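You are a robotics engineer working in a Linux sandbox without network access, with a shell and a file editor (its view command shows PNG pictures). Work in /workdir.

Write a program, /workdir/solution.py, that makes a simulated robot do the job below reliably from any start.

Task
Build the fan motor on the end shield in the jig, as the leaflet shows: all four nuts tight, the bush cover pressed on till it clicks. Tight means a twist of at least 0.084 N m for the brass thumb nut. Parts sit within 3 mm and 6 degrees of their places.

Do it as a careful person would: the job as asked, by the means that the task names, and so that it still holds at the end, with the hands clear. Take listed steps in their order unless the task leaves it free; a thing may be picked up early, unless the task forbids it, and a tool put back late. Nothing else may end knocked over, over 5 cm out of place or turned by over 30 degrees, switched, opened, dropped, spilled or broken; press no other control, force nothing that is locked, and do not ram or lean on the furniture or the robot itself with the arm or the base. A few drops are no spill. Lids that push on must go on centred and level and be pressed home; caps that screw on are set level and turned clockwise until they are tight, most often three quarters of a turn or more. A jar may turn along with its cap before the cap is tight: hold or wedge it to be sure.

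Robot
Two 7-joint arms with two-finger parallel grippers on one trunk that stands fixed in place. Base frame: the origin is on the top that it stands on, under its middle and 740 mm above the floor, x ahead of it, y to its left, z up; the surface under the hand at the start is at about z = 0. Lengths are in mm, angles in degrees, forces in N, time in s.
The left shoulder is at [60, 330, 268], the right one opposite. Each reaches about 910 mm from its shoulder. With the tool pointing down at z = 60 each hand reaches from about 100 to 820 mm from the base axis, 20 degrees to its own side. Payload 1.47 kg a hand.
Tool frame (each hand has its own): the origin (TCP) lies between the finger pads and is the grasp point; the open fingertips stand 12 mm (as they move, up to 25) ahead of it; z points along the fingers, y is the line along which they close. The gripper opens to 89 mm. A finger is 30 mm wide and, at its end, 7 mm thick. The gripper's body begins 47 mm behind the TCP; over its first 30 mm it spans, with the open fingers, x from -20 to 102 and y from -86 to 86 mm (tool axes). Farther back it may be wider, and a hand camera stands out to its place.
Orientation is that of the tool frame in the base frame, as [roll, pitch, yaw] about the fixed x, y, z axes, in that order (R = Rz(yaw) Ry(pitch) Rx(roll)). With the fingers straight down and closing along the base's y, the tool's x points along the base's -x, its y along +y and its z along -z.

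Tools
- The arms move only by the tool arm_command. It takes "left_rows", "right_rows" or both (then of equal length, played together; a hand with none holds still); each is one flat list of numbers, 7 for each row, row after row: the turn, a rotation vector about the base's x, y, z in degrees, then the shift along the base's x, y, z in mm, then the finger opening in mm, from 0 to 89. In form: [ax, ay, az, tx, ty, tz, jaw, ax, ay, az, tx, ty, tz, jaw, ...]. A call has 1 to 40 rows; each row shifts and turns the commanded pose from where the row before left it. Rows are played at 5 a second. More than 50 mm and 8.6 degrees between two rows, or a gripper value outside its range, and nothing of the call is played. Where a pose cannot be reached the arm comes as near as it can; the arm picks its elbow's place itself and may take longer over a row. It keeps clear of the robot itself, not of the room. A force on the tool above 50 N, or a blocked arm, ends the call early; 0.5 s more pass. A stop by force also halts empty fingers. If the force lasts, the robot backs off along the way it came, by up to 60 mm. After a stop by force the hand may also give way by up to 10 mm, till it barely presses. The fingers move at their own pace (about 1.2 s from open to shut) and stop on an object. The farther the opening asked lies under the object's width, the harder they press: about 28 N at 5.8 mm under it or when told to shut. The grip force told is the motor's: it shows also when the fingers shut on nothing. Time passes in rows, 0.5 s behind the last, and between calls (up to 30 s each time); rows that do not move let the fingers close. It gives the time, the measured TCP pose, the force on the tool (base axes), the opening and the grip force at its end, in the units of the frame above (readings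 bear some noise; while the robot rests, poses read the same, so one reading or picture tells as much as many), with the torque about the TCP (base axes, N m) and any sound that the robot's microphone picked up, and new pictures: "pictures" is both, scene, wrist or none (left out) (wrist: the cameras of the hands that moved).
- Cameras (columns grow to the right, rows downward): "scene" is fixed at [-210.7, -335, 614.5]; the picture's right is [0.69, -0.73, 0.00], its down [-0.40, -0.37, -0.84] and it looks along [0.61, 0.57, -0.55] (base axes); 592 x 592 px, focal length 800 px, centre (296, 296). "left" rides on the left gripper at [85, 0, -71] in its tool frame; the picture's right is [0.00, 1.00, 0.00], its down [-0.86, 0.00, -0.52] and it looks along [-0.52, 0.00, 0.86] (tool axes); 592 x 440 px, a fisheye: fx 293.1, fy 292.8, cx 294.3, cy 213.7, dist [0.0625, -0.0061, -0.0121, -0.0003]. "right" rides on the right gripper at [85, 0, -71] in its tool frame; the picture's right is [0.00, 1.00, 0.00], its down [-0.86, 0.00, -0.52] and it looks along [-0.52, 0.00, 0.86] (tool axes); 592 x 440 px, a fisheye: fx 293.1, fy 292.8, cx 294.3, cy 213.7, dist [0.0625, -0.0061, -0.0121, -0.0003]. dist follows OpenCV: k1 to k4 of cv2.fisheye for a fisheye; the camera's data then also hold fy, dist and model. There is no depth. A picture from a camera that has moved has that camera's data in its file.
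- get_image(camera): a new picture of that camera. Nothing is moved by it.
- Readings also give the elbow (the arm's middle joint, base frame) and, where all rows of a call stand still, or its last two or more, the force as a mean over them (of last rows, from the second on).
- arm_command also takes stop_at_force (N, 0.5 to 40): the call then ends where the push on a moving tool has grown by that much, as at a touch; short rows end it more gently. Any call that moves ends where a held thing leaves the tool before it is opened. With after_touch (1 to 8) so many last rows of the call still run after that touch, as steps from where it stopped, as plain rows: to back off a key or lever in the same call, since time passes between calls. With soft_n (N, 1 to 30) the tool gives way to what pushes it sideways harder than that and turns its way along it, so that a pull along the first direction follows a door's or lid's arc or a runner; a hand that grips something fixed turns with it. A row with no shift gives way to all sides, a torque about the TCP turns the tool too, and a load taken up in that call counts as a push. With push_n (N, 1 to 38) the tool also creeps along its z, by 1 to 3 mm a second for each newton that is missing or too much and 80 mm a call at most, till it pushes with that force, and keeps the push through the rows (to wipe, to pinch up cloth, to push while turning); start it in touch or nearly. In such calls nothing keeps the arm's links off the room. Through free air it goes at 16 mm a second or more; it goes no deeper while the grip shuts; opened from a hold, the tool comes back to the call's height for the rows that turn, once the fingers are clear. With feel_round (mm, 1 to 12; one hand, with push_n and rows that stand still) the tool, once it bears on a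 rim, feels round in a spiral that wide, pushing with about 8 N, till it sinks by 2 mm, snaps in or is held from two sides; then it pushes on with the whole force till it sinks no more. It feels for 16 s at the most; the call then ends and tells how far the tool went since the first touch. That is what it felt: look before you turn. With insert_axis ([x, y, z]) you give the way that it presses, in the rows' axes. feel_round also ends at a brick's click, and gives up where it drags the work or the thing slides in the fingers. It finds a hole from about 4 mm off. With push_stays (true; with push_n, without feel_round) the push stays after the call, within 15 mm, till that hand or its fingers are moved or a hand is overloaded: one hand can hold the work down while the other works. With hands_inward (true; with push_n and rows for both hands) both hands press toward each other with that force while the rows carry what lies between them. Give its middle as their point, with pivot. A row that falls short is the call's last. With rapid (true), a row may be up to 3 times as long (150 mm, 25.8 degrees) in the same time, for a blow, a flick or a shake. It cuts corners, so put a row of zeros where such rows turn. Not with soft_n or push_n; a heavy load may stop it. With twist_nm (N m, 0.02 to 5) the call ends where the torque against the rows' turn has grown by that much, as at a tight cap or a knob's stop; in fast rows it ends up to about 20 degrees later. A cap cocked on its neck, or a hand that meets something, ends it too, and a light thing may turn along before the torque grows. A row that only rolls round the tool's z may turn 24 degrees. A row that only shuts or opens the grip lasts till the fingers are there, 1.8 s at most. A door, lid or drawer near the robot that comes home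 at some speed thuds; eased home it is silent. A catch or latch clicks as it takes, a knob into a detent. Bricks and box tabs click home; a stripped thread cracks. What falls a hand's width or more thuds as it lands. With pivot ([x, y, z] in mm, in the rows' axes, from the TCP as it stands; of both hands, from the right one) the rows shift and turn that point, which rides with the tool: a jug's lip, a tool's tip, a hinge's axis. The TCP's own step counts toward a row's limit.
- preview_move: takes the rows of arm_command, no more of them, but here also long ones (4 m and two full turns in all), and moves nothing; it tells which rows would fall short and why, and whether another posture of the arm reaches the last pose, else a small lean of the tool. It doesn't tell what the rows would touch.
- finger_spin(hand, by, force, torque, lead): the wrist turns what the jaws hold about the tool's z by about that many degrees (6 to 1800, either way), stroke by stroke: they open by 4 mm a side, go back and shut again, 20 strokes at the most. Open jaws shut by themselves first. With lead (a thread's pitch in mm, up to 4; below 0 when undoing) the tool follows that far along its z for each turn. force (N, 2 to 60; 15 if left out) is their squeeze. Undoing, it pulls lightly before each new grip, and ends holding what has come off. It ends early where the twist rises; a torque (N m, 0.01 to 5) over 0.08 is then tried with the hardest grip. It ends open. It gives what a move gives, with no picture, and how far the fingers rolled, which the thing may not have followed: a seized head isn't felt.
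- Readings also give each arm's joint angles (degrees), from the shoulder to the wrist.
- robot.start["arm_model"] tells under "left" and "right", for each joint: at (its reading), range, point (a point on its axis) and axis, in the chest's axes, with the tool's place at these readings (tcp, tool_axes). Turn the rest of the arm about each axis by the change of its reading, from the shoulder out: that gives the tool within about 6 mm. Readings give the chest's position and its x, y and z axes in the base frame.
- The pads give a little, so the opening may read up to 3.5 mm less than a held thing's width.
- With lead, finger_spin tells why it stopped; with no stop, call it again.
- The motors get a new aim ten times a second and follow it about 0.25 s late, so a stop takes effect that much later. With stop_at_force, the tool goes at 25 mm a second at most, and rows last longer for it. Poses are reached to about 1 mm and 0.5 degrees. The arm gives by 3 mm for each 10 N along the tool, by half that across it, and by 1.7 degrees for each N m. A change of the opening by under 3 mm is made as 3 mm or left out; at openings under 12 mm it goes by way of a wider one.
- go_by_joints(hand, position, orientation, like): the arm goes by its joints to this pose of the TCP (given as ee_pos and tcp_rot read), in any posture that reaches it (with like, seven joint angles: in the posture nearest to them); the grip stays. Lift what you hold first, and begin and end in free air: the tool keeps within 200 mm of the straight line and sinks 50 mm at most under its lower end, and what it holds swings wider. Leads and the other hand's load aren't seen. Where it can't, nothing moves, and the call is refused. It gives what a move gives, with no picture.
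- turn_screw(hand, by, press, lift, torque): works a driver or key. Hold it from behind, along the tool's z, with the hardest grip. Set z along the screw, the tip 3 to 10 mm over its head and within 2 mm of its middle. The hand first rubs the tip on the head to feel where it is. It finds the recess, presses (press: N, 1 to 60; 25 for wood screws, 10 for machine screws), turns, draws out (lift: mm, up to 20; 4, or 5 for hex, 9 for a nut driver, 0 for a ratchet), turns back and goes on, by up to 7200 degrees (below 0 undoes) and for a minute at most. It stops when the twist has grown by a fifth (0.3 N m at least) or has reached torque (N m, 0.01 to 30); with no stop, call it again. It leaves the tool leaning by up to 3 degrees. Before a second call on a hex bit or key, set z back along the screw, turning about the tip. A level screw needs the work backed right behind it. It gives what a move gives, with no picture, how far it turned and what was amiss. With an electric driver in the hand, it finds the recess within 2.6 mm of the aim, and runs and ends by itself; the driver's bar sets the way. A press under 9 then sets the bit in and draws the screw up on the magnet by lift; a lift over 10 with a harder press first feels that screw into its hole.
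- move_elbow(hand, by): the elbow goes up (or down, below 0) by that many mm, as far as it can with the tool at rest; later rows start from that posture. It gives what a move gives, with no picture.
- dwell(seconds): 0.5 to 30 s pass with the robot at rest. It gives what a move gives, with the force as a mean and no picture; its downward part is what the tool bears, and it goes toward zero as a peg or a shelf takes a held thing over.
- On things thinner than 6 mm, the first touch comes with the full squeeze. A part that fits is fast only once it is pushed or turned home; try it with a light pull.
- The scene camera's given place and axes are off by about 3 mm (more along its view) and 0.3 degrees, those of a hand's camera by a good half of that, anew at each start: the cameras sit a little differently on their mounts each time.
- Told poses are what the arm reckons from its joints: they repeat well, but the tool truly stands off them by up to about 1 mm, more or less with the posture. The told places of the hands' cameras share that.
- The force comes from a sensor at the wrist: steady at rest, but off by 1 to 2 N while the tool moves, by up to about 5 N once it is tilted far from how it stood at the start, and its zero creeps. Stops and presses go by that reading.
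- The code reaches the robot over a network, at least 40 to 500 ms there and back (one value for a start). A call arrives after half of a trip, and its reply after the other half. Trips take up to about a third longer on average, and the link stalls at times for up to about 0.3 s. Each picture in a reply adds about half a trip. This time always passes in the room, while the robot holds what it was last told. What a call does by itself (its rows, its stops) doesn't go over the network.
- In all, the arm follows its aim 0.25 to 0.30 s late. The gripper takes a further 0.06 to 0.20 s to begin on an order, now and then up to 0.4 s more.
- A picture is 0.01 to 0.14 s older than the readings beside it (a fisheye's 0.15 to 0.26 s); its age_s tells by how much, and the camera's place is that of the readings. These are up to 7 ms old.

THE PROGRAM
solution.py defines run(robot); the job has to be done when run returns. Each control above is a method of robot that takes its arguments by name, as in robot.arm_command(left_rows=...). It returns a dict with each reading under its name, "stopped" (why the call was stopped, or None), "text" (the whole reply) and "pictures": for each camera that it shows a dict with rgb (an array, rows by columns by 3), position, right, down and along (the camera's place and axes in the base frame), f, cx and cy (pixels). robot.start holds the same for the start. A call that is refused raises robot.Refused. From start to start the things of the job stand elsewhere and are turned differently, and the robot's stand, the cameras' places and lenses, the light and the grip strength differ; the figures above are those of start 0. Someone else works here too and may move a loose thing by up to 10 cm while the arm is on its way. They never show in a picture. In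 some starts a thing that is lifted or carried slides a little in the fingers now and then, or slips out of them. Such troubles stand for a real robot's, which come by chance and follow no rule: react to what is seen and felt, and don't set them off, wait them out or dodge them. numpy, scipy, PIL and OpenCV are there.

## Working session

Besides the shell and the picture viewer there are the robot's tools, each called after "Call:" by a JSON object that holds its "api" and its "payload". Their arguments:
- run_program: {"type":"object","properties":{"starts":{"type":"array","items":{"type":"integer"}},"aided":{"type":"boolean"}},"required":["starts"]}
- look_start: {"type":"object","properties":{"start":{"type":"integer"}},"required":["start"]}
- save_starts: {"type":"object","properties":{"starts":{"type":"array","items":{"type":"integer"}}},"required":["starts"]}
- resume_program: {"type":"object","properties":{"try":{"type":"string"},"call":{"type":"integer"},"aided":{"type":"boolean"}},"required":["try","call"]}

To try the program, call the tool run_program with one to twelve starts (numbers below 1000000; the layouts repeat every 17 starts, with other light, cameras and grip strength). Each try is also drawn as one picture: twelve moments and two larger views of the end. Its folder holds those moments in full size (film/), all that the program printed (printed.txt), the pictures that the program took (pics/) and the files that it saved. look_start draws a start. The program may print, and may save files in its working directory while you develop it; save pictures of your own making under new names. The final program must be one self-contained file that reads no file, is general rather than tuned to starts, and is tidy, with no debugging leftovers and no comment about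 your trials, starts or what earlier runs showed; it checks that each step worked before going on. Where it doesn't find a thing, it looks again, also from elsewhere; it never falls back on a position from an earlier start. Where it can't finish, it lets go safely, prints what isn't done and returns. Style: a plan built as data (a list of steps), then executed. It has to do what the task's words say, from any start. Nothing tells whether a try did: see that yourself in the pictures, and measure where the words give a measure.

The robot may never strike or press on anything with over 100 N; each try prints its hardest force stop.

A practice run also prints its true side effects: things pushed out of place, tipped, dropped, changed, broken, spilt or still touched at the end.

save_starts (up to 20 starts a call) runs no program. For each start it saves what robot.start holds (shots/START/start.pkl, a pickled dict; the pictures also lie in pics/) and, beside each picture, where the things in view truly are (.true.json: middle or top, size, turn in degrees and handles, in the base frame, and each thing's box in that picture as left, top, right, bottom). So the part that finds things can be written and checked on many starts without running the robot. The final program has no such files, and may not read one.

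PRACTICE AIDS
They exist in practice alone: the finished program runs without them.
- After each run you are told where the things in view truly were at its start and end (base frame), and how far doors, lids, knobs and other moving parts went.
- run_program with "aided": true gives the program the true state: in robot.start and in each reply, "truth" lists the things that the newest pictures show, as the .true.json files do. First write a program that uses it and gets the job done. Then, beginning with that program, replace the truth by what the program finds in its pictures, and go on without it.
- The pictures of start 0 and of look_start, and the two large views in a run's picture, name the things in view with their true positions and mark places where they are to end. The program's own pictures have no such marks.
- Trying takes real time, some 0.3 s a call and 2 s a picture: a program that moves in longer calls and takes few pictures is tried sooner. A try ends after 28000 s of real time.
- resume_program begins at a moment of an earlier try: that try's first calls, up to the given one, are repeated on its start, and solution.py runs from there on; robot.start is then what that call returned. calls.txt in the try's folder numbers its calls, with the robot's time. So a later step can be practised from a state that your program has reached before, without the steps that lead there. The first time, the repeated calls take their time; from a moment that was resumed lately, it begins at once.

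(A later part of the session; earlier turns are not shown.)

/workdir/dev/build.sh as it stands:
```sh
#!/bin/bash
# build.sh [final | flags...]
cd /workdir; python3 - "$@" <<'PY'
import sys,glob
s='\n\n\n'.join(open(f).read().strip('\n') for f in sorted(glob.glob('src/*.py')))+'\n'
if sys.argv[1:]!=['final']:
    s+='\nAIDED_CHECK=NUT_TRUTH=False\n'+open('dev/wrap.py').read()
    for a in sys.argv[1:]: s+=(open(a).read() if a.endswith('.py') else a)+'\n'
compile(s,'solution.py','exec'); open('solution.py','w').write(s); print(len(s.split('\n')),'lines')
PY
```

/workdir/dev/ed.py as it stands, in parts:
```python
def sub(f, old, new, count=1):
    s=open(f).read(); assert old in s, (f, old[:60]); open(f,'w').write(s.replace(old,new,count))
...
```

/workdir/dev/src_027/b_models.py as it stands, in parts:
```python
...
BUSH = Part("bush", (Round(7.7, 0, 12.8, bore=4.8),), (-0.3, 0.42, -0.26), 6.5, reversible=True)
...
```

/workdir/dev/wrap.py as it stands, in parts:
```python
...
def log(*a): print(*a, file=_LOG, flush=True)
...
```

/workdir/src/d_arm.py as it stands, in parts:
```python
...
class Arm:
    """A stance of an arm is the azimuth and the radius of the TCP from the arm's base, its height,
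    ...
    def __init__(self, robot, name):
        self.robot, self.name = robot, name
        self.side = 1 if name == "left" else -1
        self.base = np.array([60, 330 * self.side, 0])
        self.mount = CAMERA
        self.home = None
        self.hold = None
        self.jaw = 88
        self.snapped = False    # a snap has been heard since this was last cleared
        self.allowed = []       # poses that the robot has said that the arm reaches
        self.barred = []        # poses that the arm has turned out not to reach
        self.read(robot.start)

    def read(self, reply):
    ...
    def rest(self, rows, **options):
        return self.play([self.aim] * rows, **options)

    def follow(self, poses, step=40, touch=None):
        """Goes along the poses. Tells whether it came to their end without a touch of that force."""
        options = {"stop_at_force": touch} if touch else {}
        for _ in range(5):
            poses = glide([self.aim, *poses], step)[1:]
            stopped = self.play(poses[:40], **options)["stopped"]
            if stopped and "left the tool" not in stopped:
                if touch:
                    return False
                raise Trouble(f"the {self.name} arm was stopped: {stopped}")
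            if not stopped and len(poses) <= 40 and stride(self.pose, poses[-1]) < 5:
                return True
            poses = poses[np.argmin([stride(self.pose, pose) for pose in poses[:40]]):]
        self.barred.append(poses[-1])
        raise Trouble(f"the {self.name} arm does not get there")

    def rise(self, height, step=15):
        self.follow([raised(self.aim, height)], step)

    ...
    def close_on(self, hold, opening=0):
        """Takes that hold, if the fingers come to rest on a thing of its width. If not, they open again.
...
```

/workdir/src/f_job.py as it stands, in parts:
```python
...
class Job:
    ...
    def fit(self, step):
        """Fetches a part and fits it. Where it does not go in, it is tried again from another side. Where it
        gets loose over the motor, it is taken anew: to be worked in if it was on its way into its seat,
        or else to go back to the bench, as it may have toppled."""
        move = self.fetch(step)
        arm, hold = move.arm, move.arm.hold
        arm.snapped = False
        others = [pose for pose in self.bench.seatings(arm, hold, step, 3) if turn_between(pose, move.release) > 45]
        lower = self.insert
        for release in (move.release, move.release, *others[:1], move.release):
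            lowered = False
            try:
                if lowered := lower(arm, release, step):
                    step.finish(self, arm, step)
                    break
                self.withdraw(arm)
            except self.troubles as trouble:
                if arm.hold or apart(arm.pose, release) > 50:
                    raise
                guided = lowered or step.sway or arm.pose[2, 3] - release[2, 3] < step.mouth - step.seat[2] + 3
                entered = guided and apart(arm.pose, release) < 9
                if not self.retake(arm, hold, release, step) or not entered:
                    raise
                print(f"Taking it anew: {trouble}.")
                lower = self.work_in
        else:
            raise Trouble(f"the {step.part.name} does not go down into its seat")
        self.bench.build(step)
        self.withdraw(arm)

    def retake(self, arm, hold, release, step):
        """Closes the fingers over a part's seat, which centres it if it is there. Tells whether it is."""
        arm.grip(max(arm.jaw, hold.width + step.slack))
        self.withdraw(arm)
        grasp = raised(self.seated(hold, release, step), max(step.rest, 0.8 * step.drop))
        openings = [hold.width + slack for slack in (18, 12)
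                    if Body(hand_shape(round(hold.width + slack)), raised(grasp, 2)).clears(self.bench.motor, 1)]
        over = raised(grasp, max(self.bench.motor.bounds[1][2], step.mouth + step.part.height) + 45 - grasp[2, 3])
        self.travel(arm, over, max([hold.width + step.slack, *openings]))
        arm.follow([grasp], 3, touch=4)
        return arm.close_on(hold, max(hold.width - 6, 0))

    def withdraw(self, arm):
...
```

```bash
cd /workdir; cat src/c_vision.py; ls; ls tries 2>/dev/null | tail -30
```

```text
# ---------------------------------------------------------------- pictures

TRIALS = np.random.default_rng(0).normal(size=(3000, 6)) * np.linspace(0, 1.3, 3000)[:, None] ** 0.5


def sample(image, pixels, blend=cv2.INTER_LINEAR):
    pixels = np.atleast_2d(pixels).astype(np.float32)
    grid = pixels.reshape(len(pixels), -1, 2)
    values = cv2.remap(image, grid, None, blend, borderMode=cv2.BORDER_REPLICATE)
    return values.reshape(pixels.shape[:-1] + image.shape[2:])


def tone(rgb):
    """Brightness, redness and blueness, all as logarithms."""
    logs = np.log(np.maximum(rgb, 0) + 6)
    return np.stack([logs.mean(-1), logs[..., 0] - logs[..., 1], logs[..., 2] - logs[..., 1]], -1)


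class View:
    """A hand camera's picture, and where it was taken from."""

    def __init__(self, picture, tool, width, mount):
        self.rgb = cv2.GaussianBlur(picture["rgb"].astype(np.float32), (0, 0), 0.7)
        self.focal = np.array([picture["f"], picture["fy"]])
        self.middle = np.array([picture["cx"], picture["cy"]])
        self.lens = np.polynomial.Polynomial([0, 1, *np.c_[np.zeros(4), picture["dist"]].ravel()])
        self.tool, self.width = tool, width
        self.pose = tool @ mount
        self.eye = self.pose[:3, 3]
        self.hand = Body(hand_shape(round(width)), tool)
        self.slopes = [cv2.Sobel(self.rgb, -1, *order, scale=1 / 8) for order in ((1, 0), (0, 1))]

    def project(self, points):
        local = apply(inv(self.pose), points)
        off_axis = np.minimum(np.arctan2(norm(local[..., :2], axis=-1), local[..., 2]), 1.3)
        return self.middle + self.focal * unit(local[..., :2]) * self.lens(off_axis)[..., None]

    def locate(self, pixels, height):
        """Where the rays of these pixels come down to that height."""
        flat = (pixels - self.middle) / self.focal
        angles = np.linspace(0, 1.3, 200)
        off_axis = np.interp(norm(flat, axis=-1, keepdims=True), self.lens(angles), angles)
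        ray = np.concatenate([unit(flat) * np.sin(off_axis), np.cos(off_axis)], -1) @ self.pose[:3, :3].T
        return self.eye + ray * (height - self.eye[2]) / np.minimum(ray[..., 2:], -0.05)

    def shows(self, points, blockers=(), margin=1.5):
        pixels = self.project(points)
        shown = (pixels > 3).all(-1) & (pixels < np.array(self.rgb.shape[1::-1]) - 4).all(-1)
        shown &= norm((pixels - self.middle) / self.focal, axis=-1) < 1.12
        for blocker in blockers:
            shown[shown] = ~blocker.hides(points[shown], self.eye, margin)
        return shown

    @cached_property
    def ground(self):
        """The point of the bench behind every other pixel."""
        rows, columns = np.mgrid[:self.rgb.shape[0]:2, :self.rgb.shape[1]:2]
        return self.locate(np.dstack([columns, rows]) + 0.5, 0)

    def open_ground(self, known):
        """Marks the pixels that show the bench, or something on it other than the known bodies."""
        shown = self.shows(self.ground, [self.hand, *known], 3) & (norm(self.ground - self.eye, axis=-1) < 750)
        return cv2.resize(shown.astype(np.float32), self.rgb.shape[1::-1], interpolation=cv2.INTER_NEAREST)

    def mat_tone(self, ground):
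        away = norm(self.ground - self.tool[:3, 3] * (1, 1, 0), axis=-1) + 1e4 * (ground[::2, ::2] == 0)
        return np.median(tone(self.rgb[::2, ::2][away <= max(250, np.percentile(away, 1))]), axis=0)

    def edges_near(self, pixels, normals, reach):
        """How strong an edge runs across each normal, in half pixels from -reach to reach."""
        spots = pixels[:, None] + np.arange(-reach, reach + 0.1, 0.5)[:, None] * normals[:, None]
        across, down = (sample(slope, spots, cv2.INTER_CUBIC) for slope in self.slopes)
        x, y = normals.T[..., None, None]
        return np.maximum(norm(across * x + down * y, axis=-1) - 0.5 * norm(down * x - across * y, axis=-1), 0)

    def fit(self, body, spread, blockers=(), axes=np.eye(4)):
        """Lays a body's edges on those of the picture. The spread tells how far it may be off along
        and about the axes. Returns the body where it is seen, and the share of its edges found."""
        about = axes.copy()
        about[:3, 3] = body.middle
        spread, state = np.array(spread, float), np.zeros(6)

        def guess():
            return body.moved(about @ frame(*np.reshape(state * spread, (2, 3))) @ inv(about))

        for reach in (None, 2.5, 2, 1.5, 1.5):
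            points, tangents = guess().outline(self.eye)
            shown = self.shows(points, blockers)
            if shown.sum() < 12:
                return body, 0
            points, tangents = points[shown], tangents[shown]
            pixels = self.project(points)
            normals = unit(self.project(points + 0.1 * tangents) - pixels)[:, ::-1] * (-1, 1)
            pull = np.stack([10 * ((self.project(points + 0.1 * axis) - pixels) * normals).sum(1)
                             for axis in about[:3, :3].T], 1)
            effect = np.c_[pull, np.radians(np.cross(apply(inv(about), points), pull))] * spread
            if reach is None:
                state = self.rough_fit(pixels, normals, effect)
                continue
            offset, trust = self.nearest_edges(pixels, normals, reach)
            step = np.zeros(6)
            for _ in range(6):
                miss = offset - effect @ step
                weight = 3 * trust / (1 + (miss / (0.35 * reach)) ** 2) ** 2
                step += np.linalg.solve(effect.T * weight @ effect + np.eye(6),
                                        effect.T @ (weight * miss) - state - step)
            state = state + step
        gaps = norm(pixels[:, None] - pixels, axis=-1) * norm(body.middle - self.eye) / self.focal[0]
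        crowding = np.exp(-(gaps / 0.9) ** 2).sum(1)
        return guess(), np.average(trust * (abs(offset - effect @ step) < 0.8), weights=1 / crowding)

    def rough_fit(self, pixels, normals, effect):
        reach = int(np.clip(3 * norm(effect, axis=1).max(), 3, 30))
        strength = self.edges_near(pixels, normals, reach)
        strength = (strength / (cv2.dilate(strength, np.ones((1, 9))) + 2)) ** 2
        places = np.clip(np.rint(2 * (TRIALS @ effect.T + reach)).astype(int), 0, 4 * reach)
        votes = strength[np.arange(len(pixels)), places].mean(1)
        return TRIALS[np.argmax(votes - 0.005 * (TRIALS ** 2 * effect.any(0)).sum(1))]

    def nearest_edges(self, pixels, normals, reach):
        strength = self.edges_near(pixels, normals, reach + 0.5)
        before, here, after = strength[:, :-2], strength[:, 1:-1], strength[:, 2:]
        offsets = np.arange(-reach, reach + 0.1, 0.5)
        peaks = here * (here >= before) * (here > after)
        best = np.arange(len(pixels)), np.argmax(peaks * np.exp(-(offsets / reach) ** 2), axis=1)
        between = 0.25 * (before - after)[best] / np.minimum((before + after - 2 * here)[best], -1e-6)
        return offsets[best[1]] + np.clip(between, -0.25, 0.25), peaks[best] ** 2 / (peaks[best] ** 2 + 9)


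class Search:
    """What a picture shows on the bench besides the known bodies."""

    def __init__(self, view, known):
        self.view = view
        self.ground = view.open_ground(known)
        self.mat = view.mat_tone(self.ground)
        bright, red, blue = np.moveaxis(tone(cv2.GaussianBlur(view.rgb, (0, 0), 0.6)) - self.mat, -1, 0)
        other = (np.hypot(red, blue) > 0.125) | (bright < -0.85) | (bright > 0.55)
        other = cv2.morphologyEx((other * self.ground).astype(np.uint8), cv2.MORPH_CLOSE, np.ones((2, 2)))
        outlines = cv2.findContours(other, cv2.RETR_EXTERNAL, cv2.CHAIN_APPROX_NONE)[0]
        self.things = cv2.drawContours(other, outlines, -1, 1, cv2.FILLED) * self.ground

    def blobs(self):
        """The middle and the half width, in pixels, of each thick spot."""
        depth = cv2.GaussianBlur(cv2.distanceTransform(self.things.astype(np.uint8), cv2.DIST_L2, 5), (0, 0), 1)
        while depth.max() > 1.6:
            row, column = np.unravel_index(depth.argmax(), depth.shape)
            yield np.array([column, row]), depth[row, column]
            cv2.circle(depth, (int(column), int(row)), int(1.4 * depth[row, column] + 2), 0, cv2.FILLED)

    def match(self, body, slack):
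        """Slides a body's picture by up to slack pixels. Returns how well its top covers a thing with
        nothing round it, the body at that place, and the tone that it covers. Sides are left out, as
        they mirror the mat."""
        solids = [apply(body.pose, wireframe((solid,))) for solid in body.shape]
        pixels = self.view.project(np.vstack(solids))
        corner = np.floor(pixels.min(0)).astype(int) - 6
        size = np.ceil(pixels.max(0)).astype(int) + 7 - corner
        top, whole = np.zeros((2, *size[::-1]), np.float32)
        for points in solids:
            pixels = np.rint(self.view.project(points) - corner).astype(np.int32)
            high = points[:, 2] >= points[:, 2].max() - min(0.55 * np.ptp(points[:, 2]), 9)
            cv2.fillConvexPoly(top, cv2.convexHull(pixels[high]), 1)
            cv2.fillConvexPoly(whole, cv2.convexHull(pixels), 1)
        halo = cv2.dilate(whole, np.ones((9, 9))) - cv2.dilate(whole, np.ones((3, 3)))

        def cut(image, start, extent):
            return cv2.warpAffine(image, np.c_[np.eye(2), -start], tuple(map(int, extent)), flags=cv2.INTER_NEAREST)

        (covered, spilt), (seen, seen_round) = (
            [cv2.matchTemplate(cut(image, corner - slack, size + 2 * slack), mask, cv2.TM_CCORR) / mask.sum()
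             for mask in (top, halo)] for image in (self.things, self.ground))
        scores = covered / np.maximum(seen, 0.3) ** 0.7 - spilt / np.maximum(seen_round, 0.3)
        shift = np.array(np.unravel_index(scores.argmax(), scores.shape)[::-1]) - slack
        weight = top * cut(self.things, corner + shift, size) + 1e-6
        colour = np.tensordot(weight, cut(self.view.rgb, corner + shift, size), 2) / weight.sum()
        middle = body.middle
        place = self.view.locate(self.view.project(middle) + shift, middle[2])
        return scores.max(), body.moved(frame(place - middle)), tone(colour) - self.mat

    def likeness(self, thing, slack):
        score, thing, colour = self.match(thing, slack)
        return score * tone_likeness(colour, thing.part), thing

    def sees(self, thing):
        """The share of a thing that this picture shows."""
        return sample(self.ground, self.view.project(thing.points)).mean()

    def misses(self, thing):
        """Whether the picture shows that a thing is gone from its place."""
        if self.sees(thing) < 0.85:
            return False
        score, _, colour = self.match(thing, 6)
        return score < 0.15 or tone_likeness(colour, thing.part) < 0.07

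    def guesses(self, parts, known):
        """For each blob that is no known thing and each part that it may be, where that part would be."""
        view = self.view
        for pixel, half_width in self.blobs():
            if any(thing.hides(view.locate(pixel, 0), view.eye, 3) for thing in known):
                continue
            patch = cv2.getRectSubPix(view.rgb, (int(1.5 * half_width) + 1,) * 2, pixel.astype(float))
            colour = tone(patch.mean((0, 1))) - self.mat
            size = half_width * norm(view.locate(pixel, 15) - view.eye) / view.focal[0]
            for part in parts:
                expected = np.sort(np.ptp(wireframe(part.shape[:1]), axis=0)[:2])[0] / 2
                if not 0.45 < size / expected < 2.2 or tone_likeness(colour, part) < 0.1:
                    continue
                for ways in part.resting():
                    tries = [self.likeness(self.placed(thing, pixel), 2 + int(half_width / 2)) for thing in ways]
                    chosen = []
                    for score, thing in sorted(tries, key=itemgetter(0), reverse=True):
                        if score > 0.25 and all(turn_between(thing.pose, other) > 25 for other in chosen):
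                            chosen.append(thing.pose)
                            yield view.fit(thing, (2.5, 2.5, 0, 0, 0, 5), [view.hand])
                        if len(chosen) == (5 if part is ROTOR else 1):
                            break

    def placed(self, body, pixel):
        """The body with the top of its first solid at that pixel."""
        points = apply(body.pose, wireframe(body.shape[:1]))
        top = np.append(points[:, :2].mean(0), points[:, 2].max())
        return body.moved(frame(self.view.locate(pixel, top[2]) - top))


def tone_likeness(colour, part):
    return 1 / (1 + norm((colour - part.tone) / (1.1, 0.2, 0.22)) ** 4)


def identify(searches, wanted, known=()):
    """The new things that agree best with all these pictures, for as many wanted parts as are seen."""
    ranked = []
    for search in searches:
        for thing, share in search.guesses(dict.fromkeys(wanted), known):
            witnesses = [other for other in searches if other is search or other.sees(thing) > 0.85]
            score = np.average([other.likeness(thing, 3)[0] for other in witnesses],
                               weights=[norm(other.view.eye - thing.middle) ** -2 for other in witnesses])
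            usual = thing.part is ROTOR or thing.upright != (thing.part is NUT)
            nearness = 1 - norm(search.view.eye - thing.middle) / 3000
            ranked.append((score * (0.25 + share) * nearness * (1 if usual else 0.8), thing))
    wanted, found = list(wanted), []
    for score, thing in sorted(ranked, key=itemgetter(0), reverse=True):
        clear = all(min(other.distance(thing.middle), thing.distance(other.middle)) > 3 for other in (*known, *found))
        if score > 0.3 and thing.part in wanted and clear:
            wanted.remove(thing.part)
            found.append(thing)
    return found


def find_jig(views):
    """The jig's pose: the motor's axis, with x toward the capacitor's pocket."""
    fits = [(0, None)]
    for view in views:
        search = Search(view, [Body(ROBOT, np.eye(4))])
        for pixel, half_width in search.blobs():
            if not 40 < half_width * norm(view.locate(pixel, 20) - view.eye) / view.focal[0] < 90:
                continue
            jigs = [Body(JIG[:1], frame(turn=(0, 0, yaw))) for yaw in range(0, 90, 6)]
            score, jig, _ = max((search.match(search.placed(jig, pixel), 15) for jig in jigs), key=itemgetter(0))
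            for yaw in range(0, 360, 90) if score > 0.5 else ():
                pose = jig.pose @ frame((10, 0, 0), (0, 0, yaw)) @ frame((-10, 0, 0))
                body, share = view.fit(Body(JIG + REAR_SHIELD, pose), (5, 5, 0, 0, 0, 3), [view.hand])
                fits.append((share * search.sees(body), body.pose))
    share, pose = max(fits, key=itemgetter(0))
    return pose if share > 0.4 else None


def find_leaflet(views, jig):
    """The pose of the middle of the leaflet's lower edge, where its pale sheet meets the mat."""
    sheet = [(0.5 * z, y, z) for z in (3, 8) for y in range(-203, 204, 29)]
    sheet += [(0.5 * z, y, z) for z in (5, 15, 25) for y in (-205, 205)]
    mat = [(-4, y, 0) for y in range(-203, 204, 29)] + [(x, y, 0) for x in (0, 5, 10) for y in (-218, 218)]
    maps = []
    for view in views:
        search = Search(view, [Body(ROBOT, np.eye(4)), Body(JIG + RACK + WALLS, jig)])
        bright, red, _ = np.moveaxis(tone(view.rgb) - search.mat, -1, 0)
        pale = np.clip(np.minimum(bright / 0.4, red / 0.15), 0, 1) * 2 - 1
        maps.append(np.dstack([pale * search.ground, search.ground]).astype(np.float32))
    pose, score = jig, 0
    for grid in ((range(120, 290, 5), range(-200, 201, 40), range(-14, 15, 2)),
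                 (range(-6, 7, 2), range(-80, 81, 4), range(-2, 3))):
        poses = [pose @ frame((x, y, 0), (0, 0, yaw)) for x, y, yaw in product(*grid)]
        points = np.array([apply(option, sheet + mat) for option in poses])
        votes = sum(sample(image, view.project(points)) for view, image in zip(views, maps))
        scores = (votes[..., 0] / (votes[..., 1] + 0.3) * np.repeat([1, -1], [len(sheet), len(mat)])).mean(1)
        pose, score = poses[scores.argmax()], scores.max()
    return pose if score > 0.4 else None


def find_tip(view, jig, sway, blockers):
    """The shift from the motor's axis to the shaft's tip, which may lean that far aside."""
    blockers = [*blockers, Body((Round(4, 0, 108),), jig)]
    shifts = [(x, y, 0) for x, y in product(1.2 * np.arange(-3, 4), repeat=2) if np.hypot(x, y) < sway]
    fits = [view.fit(Body(SHAFT_TIP, frame(shift) @ jig), (0.8, 0.8, 0, 0, 0, 0), blockers) for shift in shifts]
    tip, _ = max(fits, key=lambda fit: fit[1] - 0.01 * apart(fit[0].pose, jig))
    return frame((tip.pose - jig)[:3, 3])


def examine(view, thing, expected):
    """Tries each way in which a thing may rest about there on a close picture, and favours the expected one.
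    Returns the thing as it is seen, and how well."""
    def refined(guess, favour):
        for spread in (3, 1):
            guess, share = view.fit(guess, (spread, spread, 0, 0, 0, 2 * spread), [view.hand])
        return guess, favour * share * ((2 + shading(view, guess)) / 3 if thing.part is NUT and share else 1)

    pixel = view.project(thing.middle)
    others = [thing, *(way.moved(frame(view.locate(pixel, way.middle[2]) - way.middle))
                       for ways in thing.part.resting() for way in ways)]
    tries = [refined(expected, 1.1), *(refined(other, 1) for other in others if not expected.on_post)]
    seen, score = max(tries, key=itemgetter(1))
    if seen.part is ROTOR and seen.lying:
        turned, turned_score = refined(seen.flipped(), 1)
        if shaft_share(view, turned) > shaft_share(view, seen) + 0.2:
            return turned, turned_score
    return seen, score


def shaft_share(view, rotor):
    """How much is seen of the long end of a rotor's shaft, which tells which way round it lies."""
    cage = Body(rotor.shape[:1], rotor.pose)
    return view.fit(Body(LONG_END, rotor.pose), (0.5, 0.5, 0, 0, 0, 1), [view.hand, cage])[1]


def shading(view, nut):
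    """How well the bright spots on a nut are those that face up; its other faces mirror the dark mat."""
    pixels = view.project(nut.points)
    pixels = np.dstack(np.meshgrid(*np.linspace(pixels.min(0), pixels.max(0), 30).T)).reshape(-1, 2)
    rays = view.locate(pixels, 0) - view.eye
    enter, leave = nut.shape[0].crossing(apply(inv(nut.pose), view.eye), rays @ nut.pose[:3, :3], -0.5)
    points = (view.eye + rays * enter[:, None])[enter < leave]
    upward = nut.distance(points + (0, 0, 0.05)) - nut.distance(points)
    return np.corrcoef(upward, tone(sample(view.rgb, pixels[enter < leave]))[:, 0])[0, 1]


def hollowness(view, nut):
    """How much darker than the rest of it the middle of the end is that is taken for a nut's top."""
    nut, _ = view.fit(nut, (0.7, 0.7, 0, 0, 0, 2), [view.hand])
    x, y = np.mgrid[-4.5:4.6:0.5, -4.5:4.6:0.5].reshape(2, -1)
    x, y = x[np.hypot(x, y) < 4.6], y[np.hypot(x, y) < 4.6]
    bright = tone(sample(view.rgb, view.project(apply(nut.pose, np.c_[x, y, 0 * x + nut.part.height]))))[:, 0]
    return np.median(bright) - np.percentile(bright[np.hypot(x, y) < 2.6], 15)
dev
pics
runs
shots
solution.py
src
start0
```

```bash
cd /workdir; python3 - <<'EOF'
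exec(open('/workdir/dev/ed.py').read())
sub(D,'''        self.snapped = False    # a snap has been heard since this was last cleared
''','''        self.tare = 0           # the upward force that the wrist read when it last bore nothing
        self.snapped = False    # a snap has been heard since this was last cleared
''')
sub(D,'''    def follow(self, poses, step=40, touch=None):''','''    def weigh(self):
        """The upward force on the hand at rest."""
        self.rest(4)
        return self.borne

    def follow(self, poses, step=40, touch=None):''')
sub(F,'''                if not self.retake(arm, hold, release, step) or not entered:
''','''                if not self.retake(arm, hold, release, step) or not (entered or self.sticks(arm, step)):
''')
sub(F,'''        arm.follow([grasp], 3, touch=4)
        return arm.close_on(hold, max(hold.width - 6, 0))
''','''        arm.tare = arm.weigh()
        arm.follow([grasp], 3, touch=4)
        return arm.close_on(hold, max(hold.width - 6, 0))

    def sticks(self, arm, step):
        """Whether a bush has caught in its seat: then the end shield hangs on it in a short pull."""
        if step.part is not BUSH:
            return False
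        start = arm.pose
        arm.rise(4, 1)
        hangs = arm.weigh() < arm.tare - 0.9
        arm.follow([start], 1)
        return hangs
''')
EOF
cat dev/ed.py; cat dev/wrap.py | head -80
cat >> dev/probe6.py <<'EOF'
_sticks = Job.sticks
def _st(job, arm, step):
    r = _sticks(job, arm, step); log(' STICKS', r, 'tare', arm.tare); return r
Job.sticks = _st
_weigh = Arm.weigh
def _wg(arm):
    r = _weigh(arm); log(' WEIGH', r, arm.pose[2, 3]); return r
Arm.weigh = _wg
EOF
dev/build.sh dev/probe6.py; awk 'length>120' src/*.py
```

```text
def sub(f, old, new, count=1):
    s=open(f).read(); assert old in s, (f, old[:60]); open(f,'w').write(s.replace(old,new,count))
def between(f, a, b, new):
    s=open(f).read(); i=s.index(a); j=s.index(b,i+1); open(f,'w').write(s[:i]+new+s[j:])
A,B,C,D,E,F=[f'/workdir/src/{n}.py' for n in 'a_geometry b_models c_vision d_arm e_bench f_job'.split()]


# ======== development wrapper ========
import pickle as _pk, hashlib as _hl, time as _tm, traceback as _tb
np.set_printoptions(precision=1, suppress=True, linewidth=250)
_LOG = open('log.txt', 'w'); _META = open('meta.pkl', 'wb'); _T0 = _tm.time()
_N = {'bronze bush':BUSH,'wound stator':STATOR,'cage rotor':ROTOR,'blue spacer':SPACER,'front end shield':FRONT_SHIELD,'white shaft collar':COLLAR,'box capacitor':CAPACITOR,'brass thumb nut':NUT,'black bush cover':COVER,'felt oil ring':FELT,'red fibre washer':WASHER}
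class _S: n = 0; truth = None; job = None; clock = 0; tag = ''; step = -1
def log(*a): print(*a, file=_LOG, flush=True)
def _save(**k): _pk.dump(k, _META); _META.flush()
def _d(t): return f'{t.part.name}@{t.middle} ax{t.pose[:3,2].round(2).tolist()} yaw{bearing(t.pose[:3,0]):.0f}'
def _true(t):
    c = [x for x in _S.truth or [] if _N.get(x['name']) is t.part]
    return min(c, key=lambda x: norm(x['centre'] - t.middle)) if c else None
def _ts(t):
    x = _true(t); return '' if not x else f"TRUE {x['centre']} yaw {x['yaw']} tilt {x['tilt']} z {x['foot_top_z']}"
def _aside(o, h):
    b = np.array([60, 330 if h == 'left' else -330, 0]); w = o[h+'_ee_pos'] + Rotation.from_euler('xyz', o[h+'_tcp_rot'], degrees=True).apply((0, 0, -247))
    return np.cross(unit((w - b) * (1, 1, 0)), o[h+'_elbow'] - b)[2]
class _Proxy:
    def __init__(s, r): s.r = r; s.start = r.start; s.Refused = r.Refused
    def __getattr__(s, name):
        def call(**kw):
            try: o = getattr(s.r, name)(**kw)
            except s.Refused as e: log('  REFUSED', name, e); raise
            finally: _S.n += 1
            h = kw.get('hand') or ('left' if 'left_rows' in kw else 'right'); rows = kw.get(h + '_rows', [])
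            ex = [l[:230] for l in o['text'].split('\n') if not l.startswith(('left_', 'right_', 'chest', 'clock', 'left joints', 'right joints', 'truth', 'head pan', 'hardest press', 'stops so far'))]
            ex = ['TOUCH' if 'as was asked' in l else l for l in ex]
            if name == 'preview_move':
                if 'every row' not in o['text']: log('  .', _S.n, 'preview', h[0], ex)
                return o
            if o.get('pictures'): _S.truth = o.get('truth')
            _S.clock = o['clock']; opt = {k: v for k, v in kw.items() if 'rows' not in k and k not in ('hand', 'like', 'orientation', 'position')}
            log('  .', _S.n, f"{o['clock']:.0f}s", h[0], name if name != 'arm_command' else f'{len(rows)//7}r j{rows[-1]:.0f}', *(f'{k[:7]}={v}' for k, v in opt.items()), np.array(o[h+'_ee_pos']), 'F', np.array(o[h+'_contact_force']), 'w', o[h+'_width'], o[h+'_finger_force'], 'e%.0f/%.0f' % (o[h+'_joint angles'][2], _aside(o, h)), *ex, *(['OFF', np.round(kw['like']), np.round(o[h+'_joint angles'])] if 'like' in kw and max(abs(np.subtract(kw['like'], o[h+'_joint angles']))) > 8 else []))
            return o
        return call
def _trace(cls, name, before=None, after=None):
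    f = getattr(cls, name)
    def g(*a, **k):
        old = _S.tag
        if cls is Job and name != 'check_load': _S.tag = name
        try:
            if before: before(*a, **k)
            r = f(*a, **k)
            if after: after(r, *a, **k)
            return r
        finally: _S.tag = old
    setattr(cls, name, g)
def _state(job):
    b = job.bench
    return b and dict(jig=b.motor.pose, leaflet=b.room[-1].pose, room_jig=b.room[len(ROBOT)].pose, loose=[(t.part.name, t.pose, t.ends_known) for t in b.loose], step=len(PLAN) - len(b.unfitted), mounts=[a.mount for a in job.arms], homes=[a.home for a in job.arms], jaws=[a.jaw for a in job.arms])
def _shot(r, arm):
    _save(kind='shot', n=_S.n, tag=_S.tag, md5=_hl.md5(r[0]['rgb'].tobytes()).hexdigest(), cam={k: v for k, v in r[0].items() if k != 'rgb'}, tool=r[1], w=r[2], mount=arm.mount, hand=arm.name, truth=_S.truth, state=_state(_S.job), load=arm.hold and (arm.hold.load.part.name, arm.hold.load.pose, arm.hold.width))
_trace(Arm, 'shoot', after=_shot)
def _init(r, job, robot): _S.job = job
_trace(Job, '__init__', after=_init)
def _fit(job, step):
    st = _state(job); log(f"STEP {st['step']} {step.part.name} call {_S.n} t {_S.clock:.0f} real {_tm.time()-_T0:.0f}"); _save(kind='step', n=_S.n, state=st)
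_trace(Job, 'fit', before=_fit)
_trace(Job, 'survey', after=lambda r, job, *a: log('SURVEY jig', job.bench.motor.pose[:3, 3], round(bearing(job.bench.motor.pose[:3, 0]), 1), 'missing', [p.name for p in job.bench.missing()]))
_trace(Job, 'find'); _trace(Job, 'fetch'); _trace(Job, 'set_down')
_trace(Job, 'take', before=lambda job, t, m: log(' TAKE', m.arm.name[0], 'use' if m.hold.useful else 'SHIFT', _d(t), m.arm.stance(m.grasp).round(), '>', m.arm.stance(m.release).round()))
_trace(Bench, 'inspect', after=lambda r, b, v, t: log(' INSPECT', _d(t), '->', r and _d(r), 'score %.2f' % _S.score, _ts(r or t)))
def _cl(job, arm): _S.before = arm.hold.load
_trace(Job, 'check_load', before=_cl, after=lambda r, job, arm, *a: arm.hold and log(' LOAD shift', arm.hold.load.middle - _S.before.middle, 'lean %.1f' % arm.hold.upright_lean, _d(arm.load), _ts(arm.load)))
_trace(Job, 'insert', after=lambda r, job, arm, rel, step: log(' INSERTED', r, 'height %.1f' % job.height(arm, step), 'off', apply(inv(job.bench.motor.pose), arm.load.pose[:3, 3]) - step.seat))
def _vf(r, view, body, *a, **k):
    if body.shape is SHAFT_TIP: return
    if _S.tag in ('insert', 'set_down') or _S.tag == 'survey' and a[0][2] == 2: log('   fit', getattr(getattr(body, 'part', None), 'name', len(body.shape)), 'share %.2f' % r[1], r[0].middle - body.middle, 'turn %.1f' % turn_between(r[0].pose, body.pose))
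_ft = find_tip
def find_tip(*a):
    r = _ft(*a); log('   TIP', r[:3, 3]); return r
_ex = examine
def examine(*a):
    r = _ex(*a); _S.score = r[1]; return r
_trace(Arm, 'calibrate', after=lambda r, arm, *a: log('CAL', arm.name, arm.mount[:3, 3] - CAMERA[:3, 3]))
_trace(View, 'fit', after=_vf)
def _after(r, job, step):
    if AIDED_CHECK and _S.truth is not None:
1804 lines
```

Call:
{"api": "run_program", "payload": {"starts": [0,7], "aided": true}}

```text
start 0: the program crashed; ended at 443 s after 237 calls; force stops 0; side effects: none; picture: runs/029_start0/film.png
truly, at the start (base frame, mm): bronze bush middle [481.0, 313.0, 7.0], turned 42.0 degrees; felt oil ring middle [420.0, 539.0, 23.0], turned -90.0 degrees; bronze bush middle [218.0, 439.0, 7.0], turned -13.0 degrees; felt oil ring middle [420.0, 484.0, 23.0], turned -90.0 degrees; wound stator middle [295.0, 611.0, 21.0], turned -144.0 degrees; cage rotor middle [201.0, 354.0, 50.0], turned -20.0 degrees; blue spacer middle [472.0, 206.0, 6.0], turned 69.0 degrees; red fibre washer middle [420.0, 429.0, 22.0], turned -90.0 degrees; front end shield middle [356.0, 47.0, 13.0], turned 53.0 degrees; white shaft collar middle [365.0, 139.0, 8.0], turned 116.0 degrees; box capacitor middle [362.0, 429.0, 16.0], turned -116.0 degrees; brass thumb nut middle [435.0, -57.0, 7.0], turned 103.0 degrees; brass thumb nut middle [231.0, -35.0, 7.0], turned 96.0 degrees; brass thumb nut middle [286.0, 140.0, 7.0], turned 2.0 degrees; brass thumb nut middle [83.0, 137.0, 7.0], turned -33.0 degrees; black bush cover middle [174.0, 169.0, 8.0], turned -139.0 degrees
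truly, at the end (base frame, mm): bronze bush middle [301.0, 264.0, 31.0], turned -6.0 degrees; felt oil ring middle [301.0, 264.0, 32.0], turned -60.0 degrees; bronze bush middle [218.0, 439.0, 7.0], turned -13.0 degrees; felt oil ring middle [420.0, 484.0, 23.0], turned -89.0 degrees; wound stator middle [295.0, 611.0, 21.0], turned -144.0 degrees; cage rotor middle [201.0, 354.0, 50.0], turned -20.0 degrees; blue spacer middle [472.0, 206.0, 6.0], turned 69.0 degrees; red fibre washer middle [420.0, 429.0, 22.0], turned -90.0 degrees; front end shield middle [356.0, 47.0, 13.0], turned 53.0 degrees; white shaft collar middle [365.0, 139.0, 8.0], turned 116.0 degrees; box capacitor middle [362.0, 429.0, 16.0], turned -116.0 degrees; brass thumb nut middle [435.0, -57.0, 7.0], turned 103.0 degrees; brass thumb nut middle [231.0, -35.0, 7.0], turned 96.0 degrees; brass thumb nut middle [286.0, 140.0, 7.0], turned 2.0 degrees; brass thumb nut middle [83.0, 137.0, 7.0], turned -33.0 degrees; black bush cover middle [174.0, 169.0, 8.0], turned -139.0 degrees
Taking it anew: the bush has slipped.
Trying again: the felt ring has slipped.
Trying again: the felt ring has slipped.
Trying again: the felt ring has slipped.
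Traceback (most recent call last):
  File "solution.py", line 1794, in run
    raise SystemError('end of probe')
SystemError: end of probe

start 7: the program crashed; ended at 228 s after 144 calls; force stops 0; side effects: fm rear was pushed out of place; picture: runs/029_start7/film.png
truly, at the start (base frame, mm): bronze bush middle [246.0, 417.0, 7.0], turned 166.0 degrees; felt oil ring middle [420.0, 439.0, 23.0], turned -90.0 degrees; bronze bush middle [268.0, 9.0, 7.0], turned 23.0 degrees; felt oil ring middle [420.0, 384.0, 23.0], turned -90.0 degrees; wound stator middle [427.0, 62.0, 21.0], turned -81.0 degrees; cage rotor middle [289.0, 375.0, 50.0], turned 83.0 degrees; blue spacer middle [438.0, 536.0, 6.0], turned 16.0 degrees; red fibre washer middle [420.0, 329.0, 22.0], turned -90.0 degrees; front end shield middle [203.0, 264.0, 13.0], turned -100.0 degrees; white shaft collar middle [317.0, -34.0, 8.0], turned 126.0 degrees; box capacitor middle [370.0, -11.0, 16.0], turned -77.0 degrees; brass thumb nut middle [400.0, 203.0, 7.0], turned 30.0 degrees; brass thumb nut middle [199.0, -216.0, 7.0], turned 101.0 degrees; brass thumb nut middle [537.0, -90.0, 7.0], turned -115.0 degrees; brass thumb nut middle [217.0, 37.0, 7.0], turned -149.0 degrees; black bush cover middle [155.0, 189.0, 8.0], turned 25.0 degrees
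truly, at the end (base frame, mm): bronze bush middle [302.0, 162.0, 27.0], turned 167.0 degrees; bronze bush middle [289.0, 61.0, 23.0], turned 22.0 degrees; felt oil ring middle [420.0, 384.0, 23.0], turned -90.0 degrees; wound stator middle [427.0, 62.0, 21.0], turned -81.0 degrees; cage rotor middle [289.0, 375.0, 50.0], turned 83.0 degrees; red fibre washer middle [420.0, 329.0, 22.0], turned -90.0 degrees; front end shield middle [203.0, 264.0, 13.0], turned -100.0 degrees; white shaft collar middle [317.0, -34.0, 8.0], turned 126.0 degrees; box capacitor middle [370.0, -11.0, 16.0], turned -77.0 degrees; brass thumb nut middle [400.0, 203.0, 7.0], turned 30.0 degrees; brass thumb nut middle [199.0, -216.0, 7.0], turned 101.0 degrees; brass thumb nut middle [537.0, -90.0, 7.0], turned -115.0 degrees; brass thumb nut middle [217.0, 37.0, 7.0], turned -149.0 degrees; black bush cover middle [155.0, 189.0, 8.0], turned 25.0 degrees; rear end shield middle [293.0, 42.0, 46.0], turned -142.0 degrees; fan motor leaflet middle [612.0, 216.0, 133.0], turned -94.0 degrees
Trying again: the bush has slipped.
Stopped probe: lost
Traceback (most recent call last):
  File "solution.py", line 1794, in run
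    raise SystemError('end of probe')
SystemError: end of probe
```

```bash
cd /workdir; grep -n "DROP\|RETAKE\|LIES\|STICKS\|WEIGH\|DONE\|STOPPED" runs/029_start0/log.txt runs/029_start7/log.txt; awk '/DROP/{f=1} f' runs/029_start7/log.txt | cut -c1-220 | head -70
```

```text
runs/029_start0/log.txt:75: DROP 1 bush D [ 0.3 -0.1 50.8]
runs/029_start0/log.txt:83: WEIGH -0.4 139.7
runs/029_start0/log.txt:87: RETAKE True 16.0
runs/029_start0/log.txt:89: LIES bush [ 0.3 -1.1 34. ] tilt 3 z [27.0, 41.0]
runs/029_start0/log.txt:92: WEIGH -1.6 59.2
runs/029_start0/log.txt:94: STICKS True tare -0.4
runs/029_start0/log.txt:105: DONE bush [ 0.3  0.9 31. ] tilt 0 z [24.0, 37.0]
runs/029_start0/log.txt:144: DROP 2 felt ring C [ -0.7  -0.1 118. ]
runs/029_start0/log.txt:151: WEIGH -0.8 139.2
runs/029_start0/log.txt:155: RETAKE True 26.0
runs/029_start0/log.txt:157: LIES felt ring [ 0.6 -0.6 35. ] tilt 15 z [28.0, 42.0]
runs/029_start0/log.txt:158: STICKS False tare -0.8
runs/029_start0/log.txt:186: DROP 2 felt ring D [ 0.   1.  56.7]
runs/029_start0/log.txt:194: WEIGH -0.7 140.0
runs/029_start0/log.txt:198: RETAKE True 24.8
runs/029_start0/log.txt:200: LIES felt ring [ 0.7  0.6 32. ] tilt 0 z [29.0, 35.0]
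runs/029_start0/log.txt:201: STICKS False tare -0.7
runs/029_start0/log.txt:238: DONE felt ring [ 1.   0.4 32. ] tilt 0 z [29.0, 35.0]
runs/029_start7/log.txt:69: DROP 1 bush F [-0.  -0.4 80.4]
runs/029_start7/log.txt:77: WEIGH -0.6 140.1
runs/029_start7/log.txt:81: RETAKE True 15.6
runs/029_start7/log.txt:83: LIES bush [ 0.3 -1.  31. ] tilt 1 z [24.0, 37.0]
runs/029_start7/log.txt:86: WEIGH -1.3 59.5
runs/029_start7/log.txt:88: STICKS False tare -0.6
runs/029_start7/log.txt:122: DROP 1 bush C [  0.6   0.5 120.9]
runs/029_start7/log.txt:130: WEIGH 0.0 140.1
runs/029_start7/log.txt:135: RETAKE False 32.9
runs/029_start7/log.txt:137: LIES bush [ 2.2 -2.1 27. ] tilt 0 z [20.0, 33.0]
runs/029_start7/log.txt:138: LIES bush [ -11.  -103.1   23. ] tilt 20 z [13.0, 32.0]
runs/029_start7/log.txt:140:STOPPED probe: lost
 DROP 1 bush F [-0.  -0.4 80.4]
  . 85 144s l 1r j19 [298.9 163.7 105.9] F [-0.2  0.3  0.6] w 19.6 0.1 e0/-0
  . 86 145s l 2r j19 [298.9 163.7 105.9] F [-0.2  0.1  0.6] w 19.6 0.0 e0/-0
  . 87 146s l 1r j0 [298.9 163.7 105.9] F [-0.5  0.2  0.5] w 0.0 23.1 e0/-0
  . 88 148s l 1r j21 [298.9 163.7 105.9] F [-0.4  0.3  0.5] w 20.8 0.1 e0/-0
  . 89 149s l 5r j21 [299.1 163.3 140.1] F [ 0.   0.  -0.2] w 20.8 0.0 e0/-1
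  . 90 150s l 1r j33 [298.7 164.3 140. ] F [-0.3  0.3 -0.4] w 32.9 0.0 e0/-0
  . 92 152s l 4r j33 [298.7 164.3 140.1] F [-0.2  0.4 -0.6] w 32.9 0.0 e0/-0
 WEIGH -0.6 140.1
  . 93 158s l 28r j33 stop_at=4 [299.1 163.6  56. ] F [-0.4 -0.4 -0.1] w 32.9 0.0 e1/-1
  . 94 160s l 1r j9 [299.1 163.6  56. ] F [-0.5 -0.5  0. ] w 15.6 16.2 e1/-1
  . 95 162s l 3r j9 [299.1 163.6  56. ] F [-0.4 -0.4  0.2] w 15.6 16.2 e1/-1
 RETAKE True 15.6
  . 96 163s l 2r j9 picture=wrist [299.1 163.6  56. ] F [-0.6 -0.4  0.3] w 15.6 16.9 e1/-1
 LIES bush [ 0.3 -1.  31. ] tilt 1 z [24.0, 37.0]
  . 97 164s l 4r j9 [298.6 163.9  59.5] F [ 0.3 -0.1 -1.3] w 15.6 16.6 e1/-2
  . 98 166s l 4r j9 [298.6 163.8  59.5] F [ 0.1 -0.2 -1.3] w 15.6 16.7 e1/-2
 WEIGH -1.3 59.5
  . 99 167s l 5r j9 [299.2 163.5  55.8] F [-1.2  0.3  2.3] w 15.6 16.5 e1/-1
 STICKS False tare -0.6
 TROUBLE fit the bush has slipped
  . 100 170s l 12r j9 [298.7 163.6 146.2] F [-0.5  0.3 -0.9] w 15.6 16.6 e-0/1
  . 103 172s l go_by_joints [290.7  54.2 111.3] F [-0.6 -0.4 -1.3] w 15.6 16.4 e1/-1
  . 104 174s l 2r j9 [291.2  54.   62.5] F [-0.2 -0.4 -1.3] w 15.6 16.5 e2/-1
  . 105 175s l 5r j9 stop_at=4 [290.7  54.3  51.4] F [-0.3 -0.1 -1.3] w 15.6 16.8 e2/0 TOUCH
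  . 106 176s l 1r j27 [290.8  54.   51.6] F [-0.4 -0.3  0.3] w 26.8 0.0 e2/0
  . 107 178s l 6r j27 [290.6  54.1  97.3] F [ 0.3 -0.4 -0.3] w 27.1 0.0 e2/-1
STEP 0 bush call 107 t 178 real 171
  . 109 179s l 1r j27 [291.   53.8  68.7] F [-0.1 -0.1  0.4] w 26.8 0.2 e2/-1
  . 110 180s l 2r j27 picture=wrist [291.2  53.7  68.5] F [-0.3  0.   0.3] w 26.8 0.1 e2/-1
 INSPECT bush@[291.   53.9   6.4] ax[-0.0, -0.0, 1.0] yaw-140 -> None score 0.29 TRUE [289.0, 61.0, 23.0] yaw 22.0 tilt 20 z [13.0, 32.0]
  . 113 183s l 2r j27 [291.6  54.1 142.5] F [ 0.  -0.1 -0.5] w 26.8 0.0 e2/-3
  . 114 184s l go_by_joints [335.7 269.3 142.5] F [-0.2 -0.1 -0.2] w 26.8 0.0 e0/0
  . 115 186s l go_by_joints [244.3 416.8 142.1] F [ 0.  -0.1 -0.3] w 26.8 0.2 e0/0
  . 116 187s l 2r j27 [245.  417.3  68. ] F [-0.8 -0.1 -0.8] w 26.8 0.1 e-0/1
  . 117 188s l 2r j27 picture=wrist [244.8 416.9  68. ] F [-0.2 -0.2 -0.1] w 26.8 0.1 e-0/-0
 INSPECT bush@[244.8 416.8   6.4] ax[0.0, 0.0, 1.0] yaw0 -> bush@[245.6 416.8   6.4] ax[0.0, 0.0, 1.0] yaw0 score 0.81 TRUE [246.0, 417.0, 7.0] yaw 166.0 tilt 0 z [0.0, 13.0]
 TAKE l use bush@[245.6 416.8   6.4] ax[0.0, 0.0, 1.0] yaw0 [ 25. 205.  31. -10.   0.] > [-35. 292.  56.  35.   0.]
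  . 119 190s l 1r j27 [244.9 416.5  92.3] F [-0.2 -0.4 -0.3] w 27.1 0.0 e-0/0
  . 120 191s l 1r j27 [245.6 416.9  68. ] F [-0.5 -0.1 -0.4] w 26.8 0.1 e-0/1
  . 121 195s l 10r j27 stop_at=5 [245.7 416.5  32.2] F [-0.3 -0.1  0.3] w 26.8 0.0 e-73/205
  . 122 196s l 1r j0 [245.7 416.5  32.2] F [-0.2 -0.1  0. ] w 16.1 28.0 e-73/204
  . 123 198s l 3r j0 [245.7 416.5  32.2] F [-0.5 -0.1  0. ] w 16.1 27.4 e-73/204
  . 124 199s l 5r j0 [245.3 416.5  68.7] F [-0.6 -0.4 -0.6] w 16.1 27.8 e-61/206
  . 125 201s l move_elbow by=200 [245.4 416.7  68.6] F [-0.5 -0.4  0. ] w 16.1 27.2 e-22/60 left hand out of reach, approached as far as the arm can: row 1
  . 127 202s l 2r j0 [245.5 416.8 142.8] F [-0.1 -0.8 -0.2] w 16.1 28.2 e-17/74
  . 128 203s l go_by_joints [299.5 304.8 145.7] F [-0.7  0.3 -0.2] w 16.1 28.0 e0/-1
  . 129 205s l go_by_joints [282.2 163.7 146.8] F [-0.3  0.1 -0.1] w 16.1 27.5 e1/-4
  . 130 206s l 2r j0 picture=wrist [282.2 163.7 146.7] F [-0.7  0.  -0.1] w 16.1 27.8 e1/-4
   fit bush share 0.64 [-0.  -0.   0.5] turn 0.0
 LOAD shift [0. 0. 0.] lean 0.0 bush@[282.2 163.7 120.9] ax[-0.0, -0.0, 1.0] yaw-90 TRUE [282.0, 164.0, 121.0] yaw 158.0 tilt 0 z [115.0, 128.0]
   fit 16 share 0.44 [0.2 0.1 0. ] turn 0.0
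  . 131 207s l 2r j0 [300.4 164.6 146.7] F [-0.5 -0.7 -0.2] w 16.1 28.0 e0/-0
 DROP 1 bush C [  0.6   0.5 120.9]
  . 132 208s l 1r j19 [300.4 164.5 146.8] F [-0.5 -0.5 -0.2] w 19.6 0.1 e0/-0 heard: thud
  . 133 209s l 2r j19 [300.4 164.5 146.8] F [-0.2 -0.4 -0.2] w 19.6 0.1 e0/-0
  . 134 211s l 1r j0 [300.4 164.5 146.8] F [-0.5 -0.2 -0.1] w 0.0 22.8 e0/-0
  . 135 212s l 1r j21 [300.4 164.5 146.8] F [-0.5 -0.6 -0.1] w 20.8 0.1 e0/-0
  . 136 213s l 1r j33 [300.4 164.5 146.8] F [-0.4 -0.5 -0.2] w 32.9 0.0 e0/-0
  . 138 214s l 1r j33 [299.1 164.2 139.7] F [-0.5 -0.2  0.1] w 32.9 0.0 e0/-1
  . 139 216s l 4r j33 [299.3 164.1 140.1] F [-0.6 -0.2  0. ] w 32.9 0.1 e0/-1
 WEIGH 0.0 140.1
  . 140 222s l 28r j33 stop_at=4 [298.9 163.2  56.2] F [-0.3 -0.3  0.2] w 32.9 0.1 e1/-2
  . 141 224s l 1r j9 [300.2 162.7  58. ] F [-0.6  0.2  5.1] w 9.6 0.0 e1/-1
  . 142 225s l 3r j9 [300.2 162.7  58. ] F [-0.8  0.   5.1] w 9.6 0.1 e1/-1
  . 143 227s l 1r j33 [299.9 162.9  58.1] F [-0.4 -0.3 -0.2] w 32.9 0.1 e1/-1
 RETAKE False 32.9
  . 144 228s l 2r j33 picture=wrist [299.9 162.9  58.1] F [-0.3 -0.4 -0.2] w 32.9 0.0 e1/-1
 LIES bush [ 2.2 -2.1 27. ] tilt 0 z [20.0, 33.0]
 LIES bush [ -11.  -103.1   23. ] tilt 20 z [13.0, 32.0]
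```

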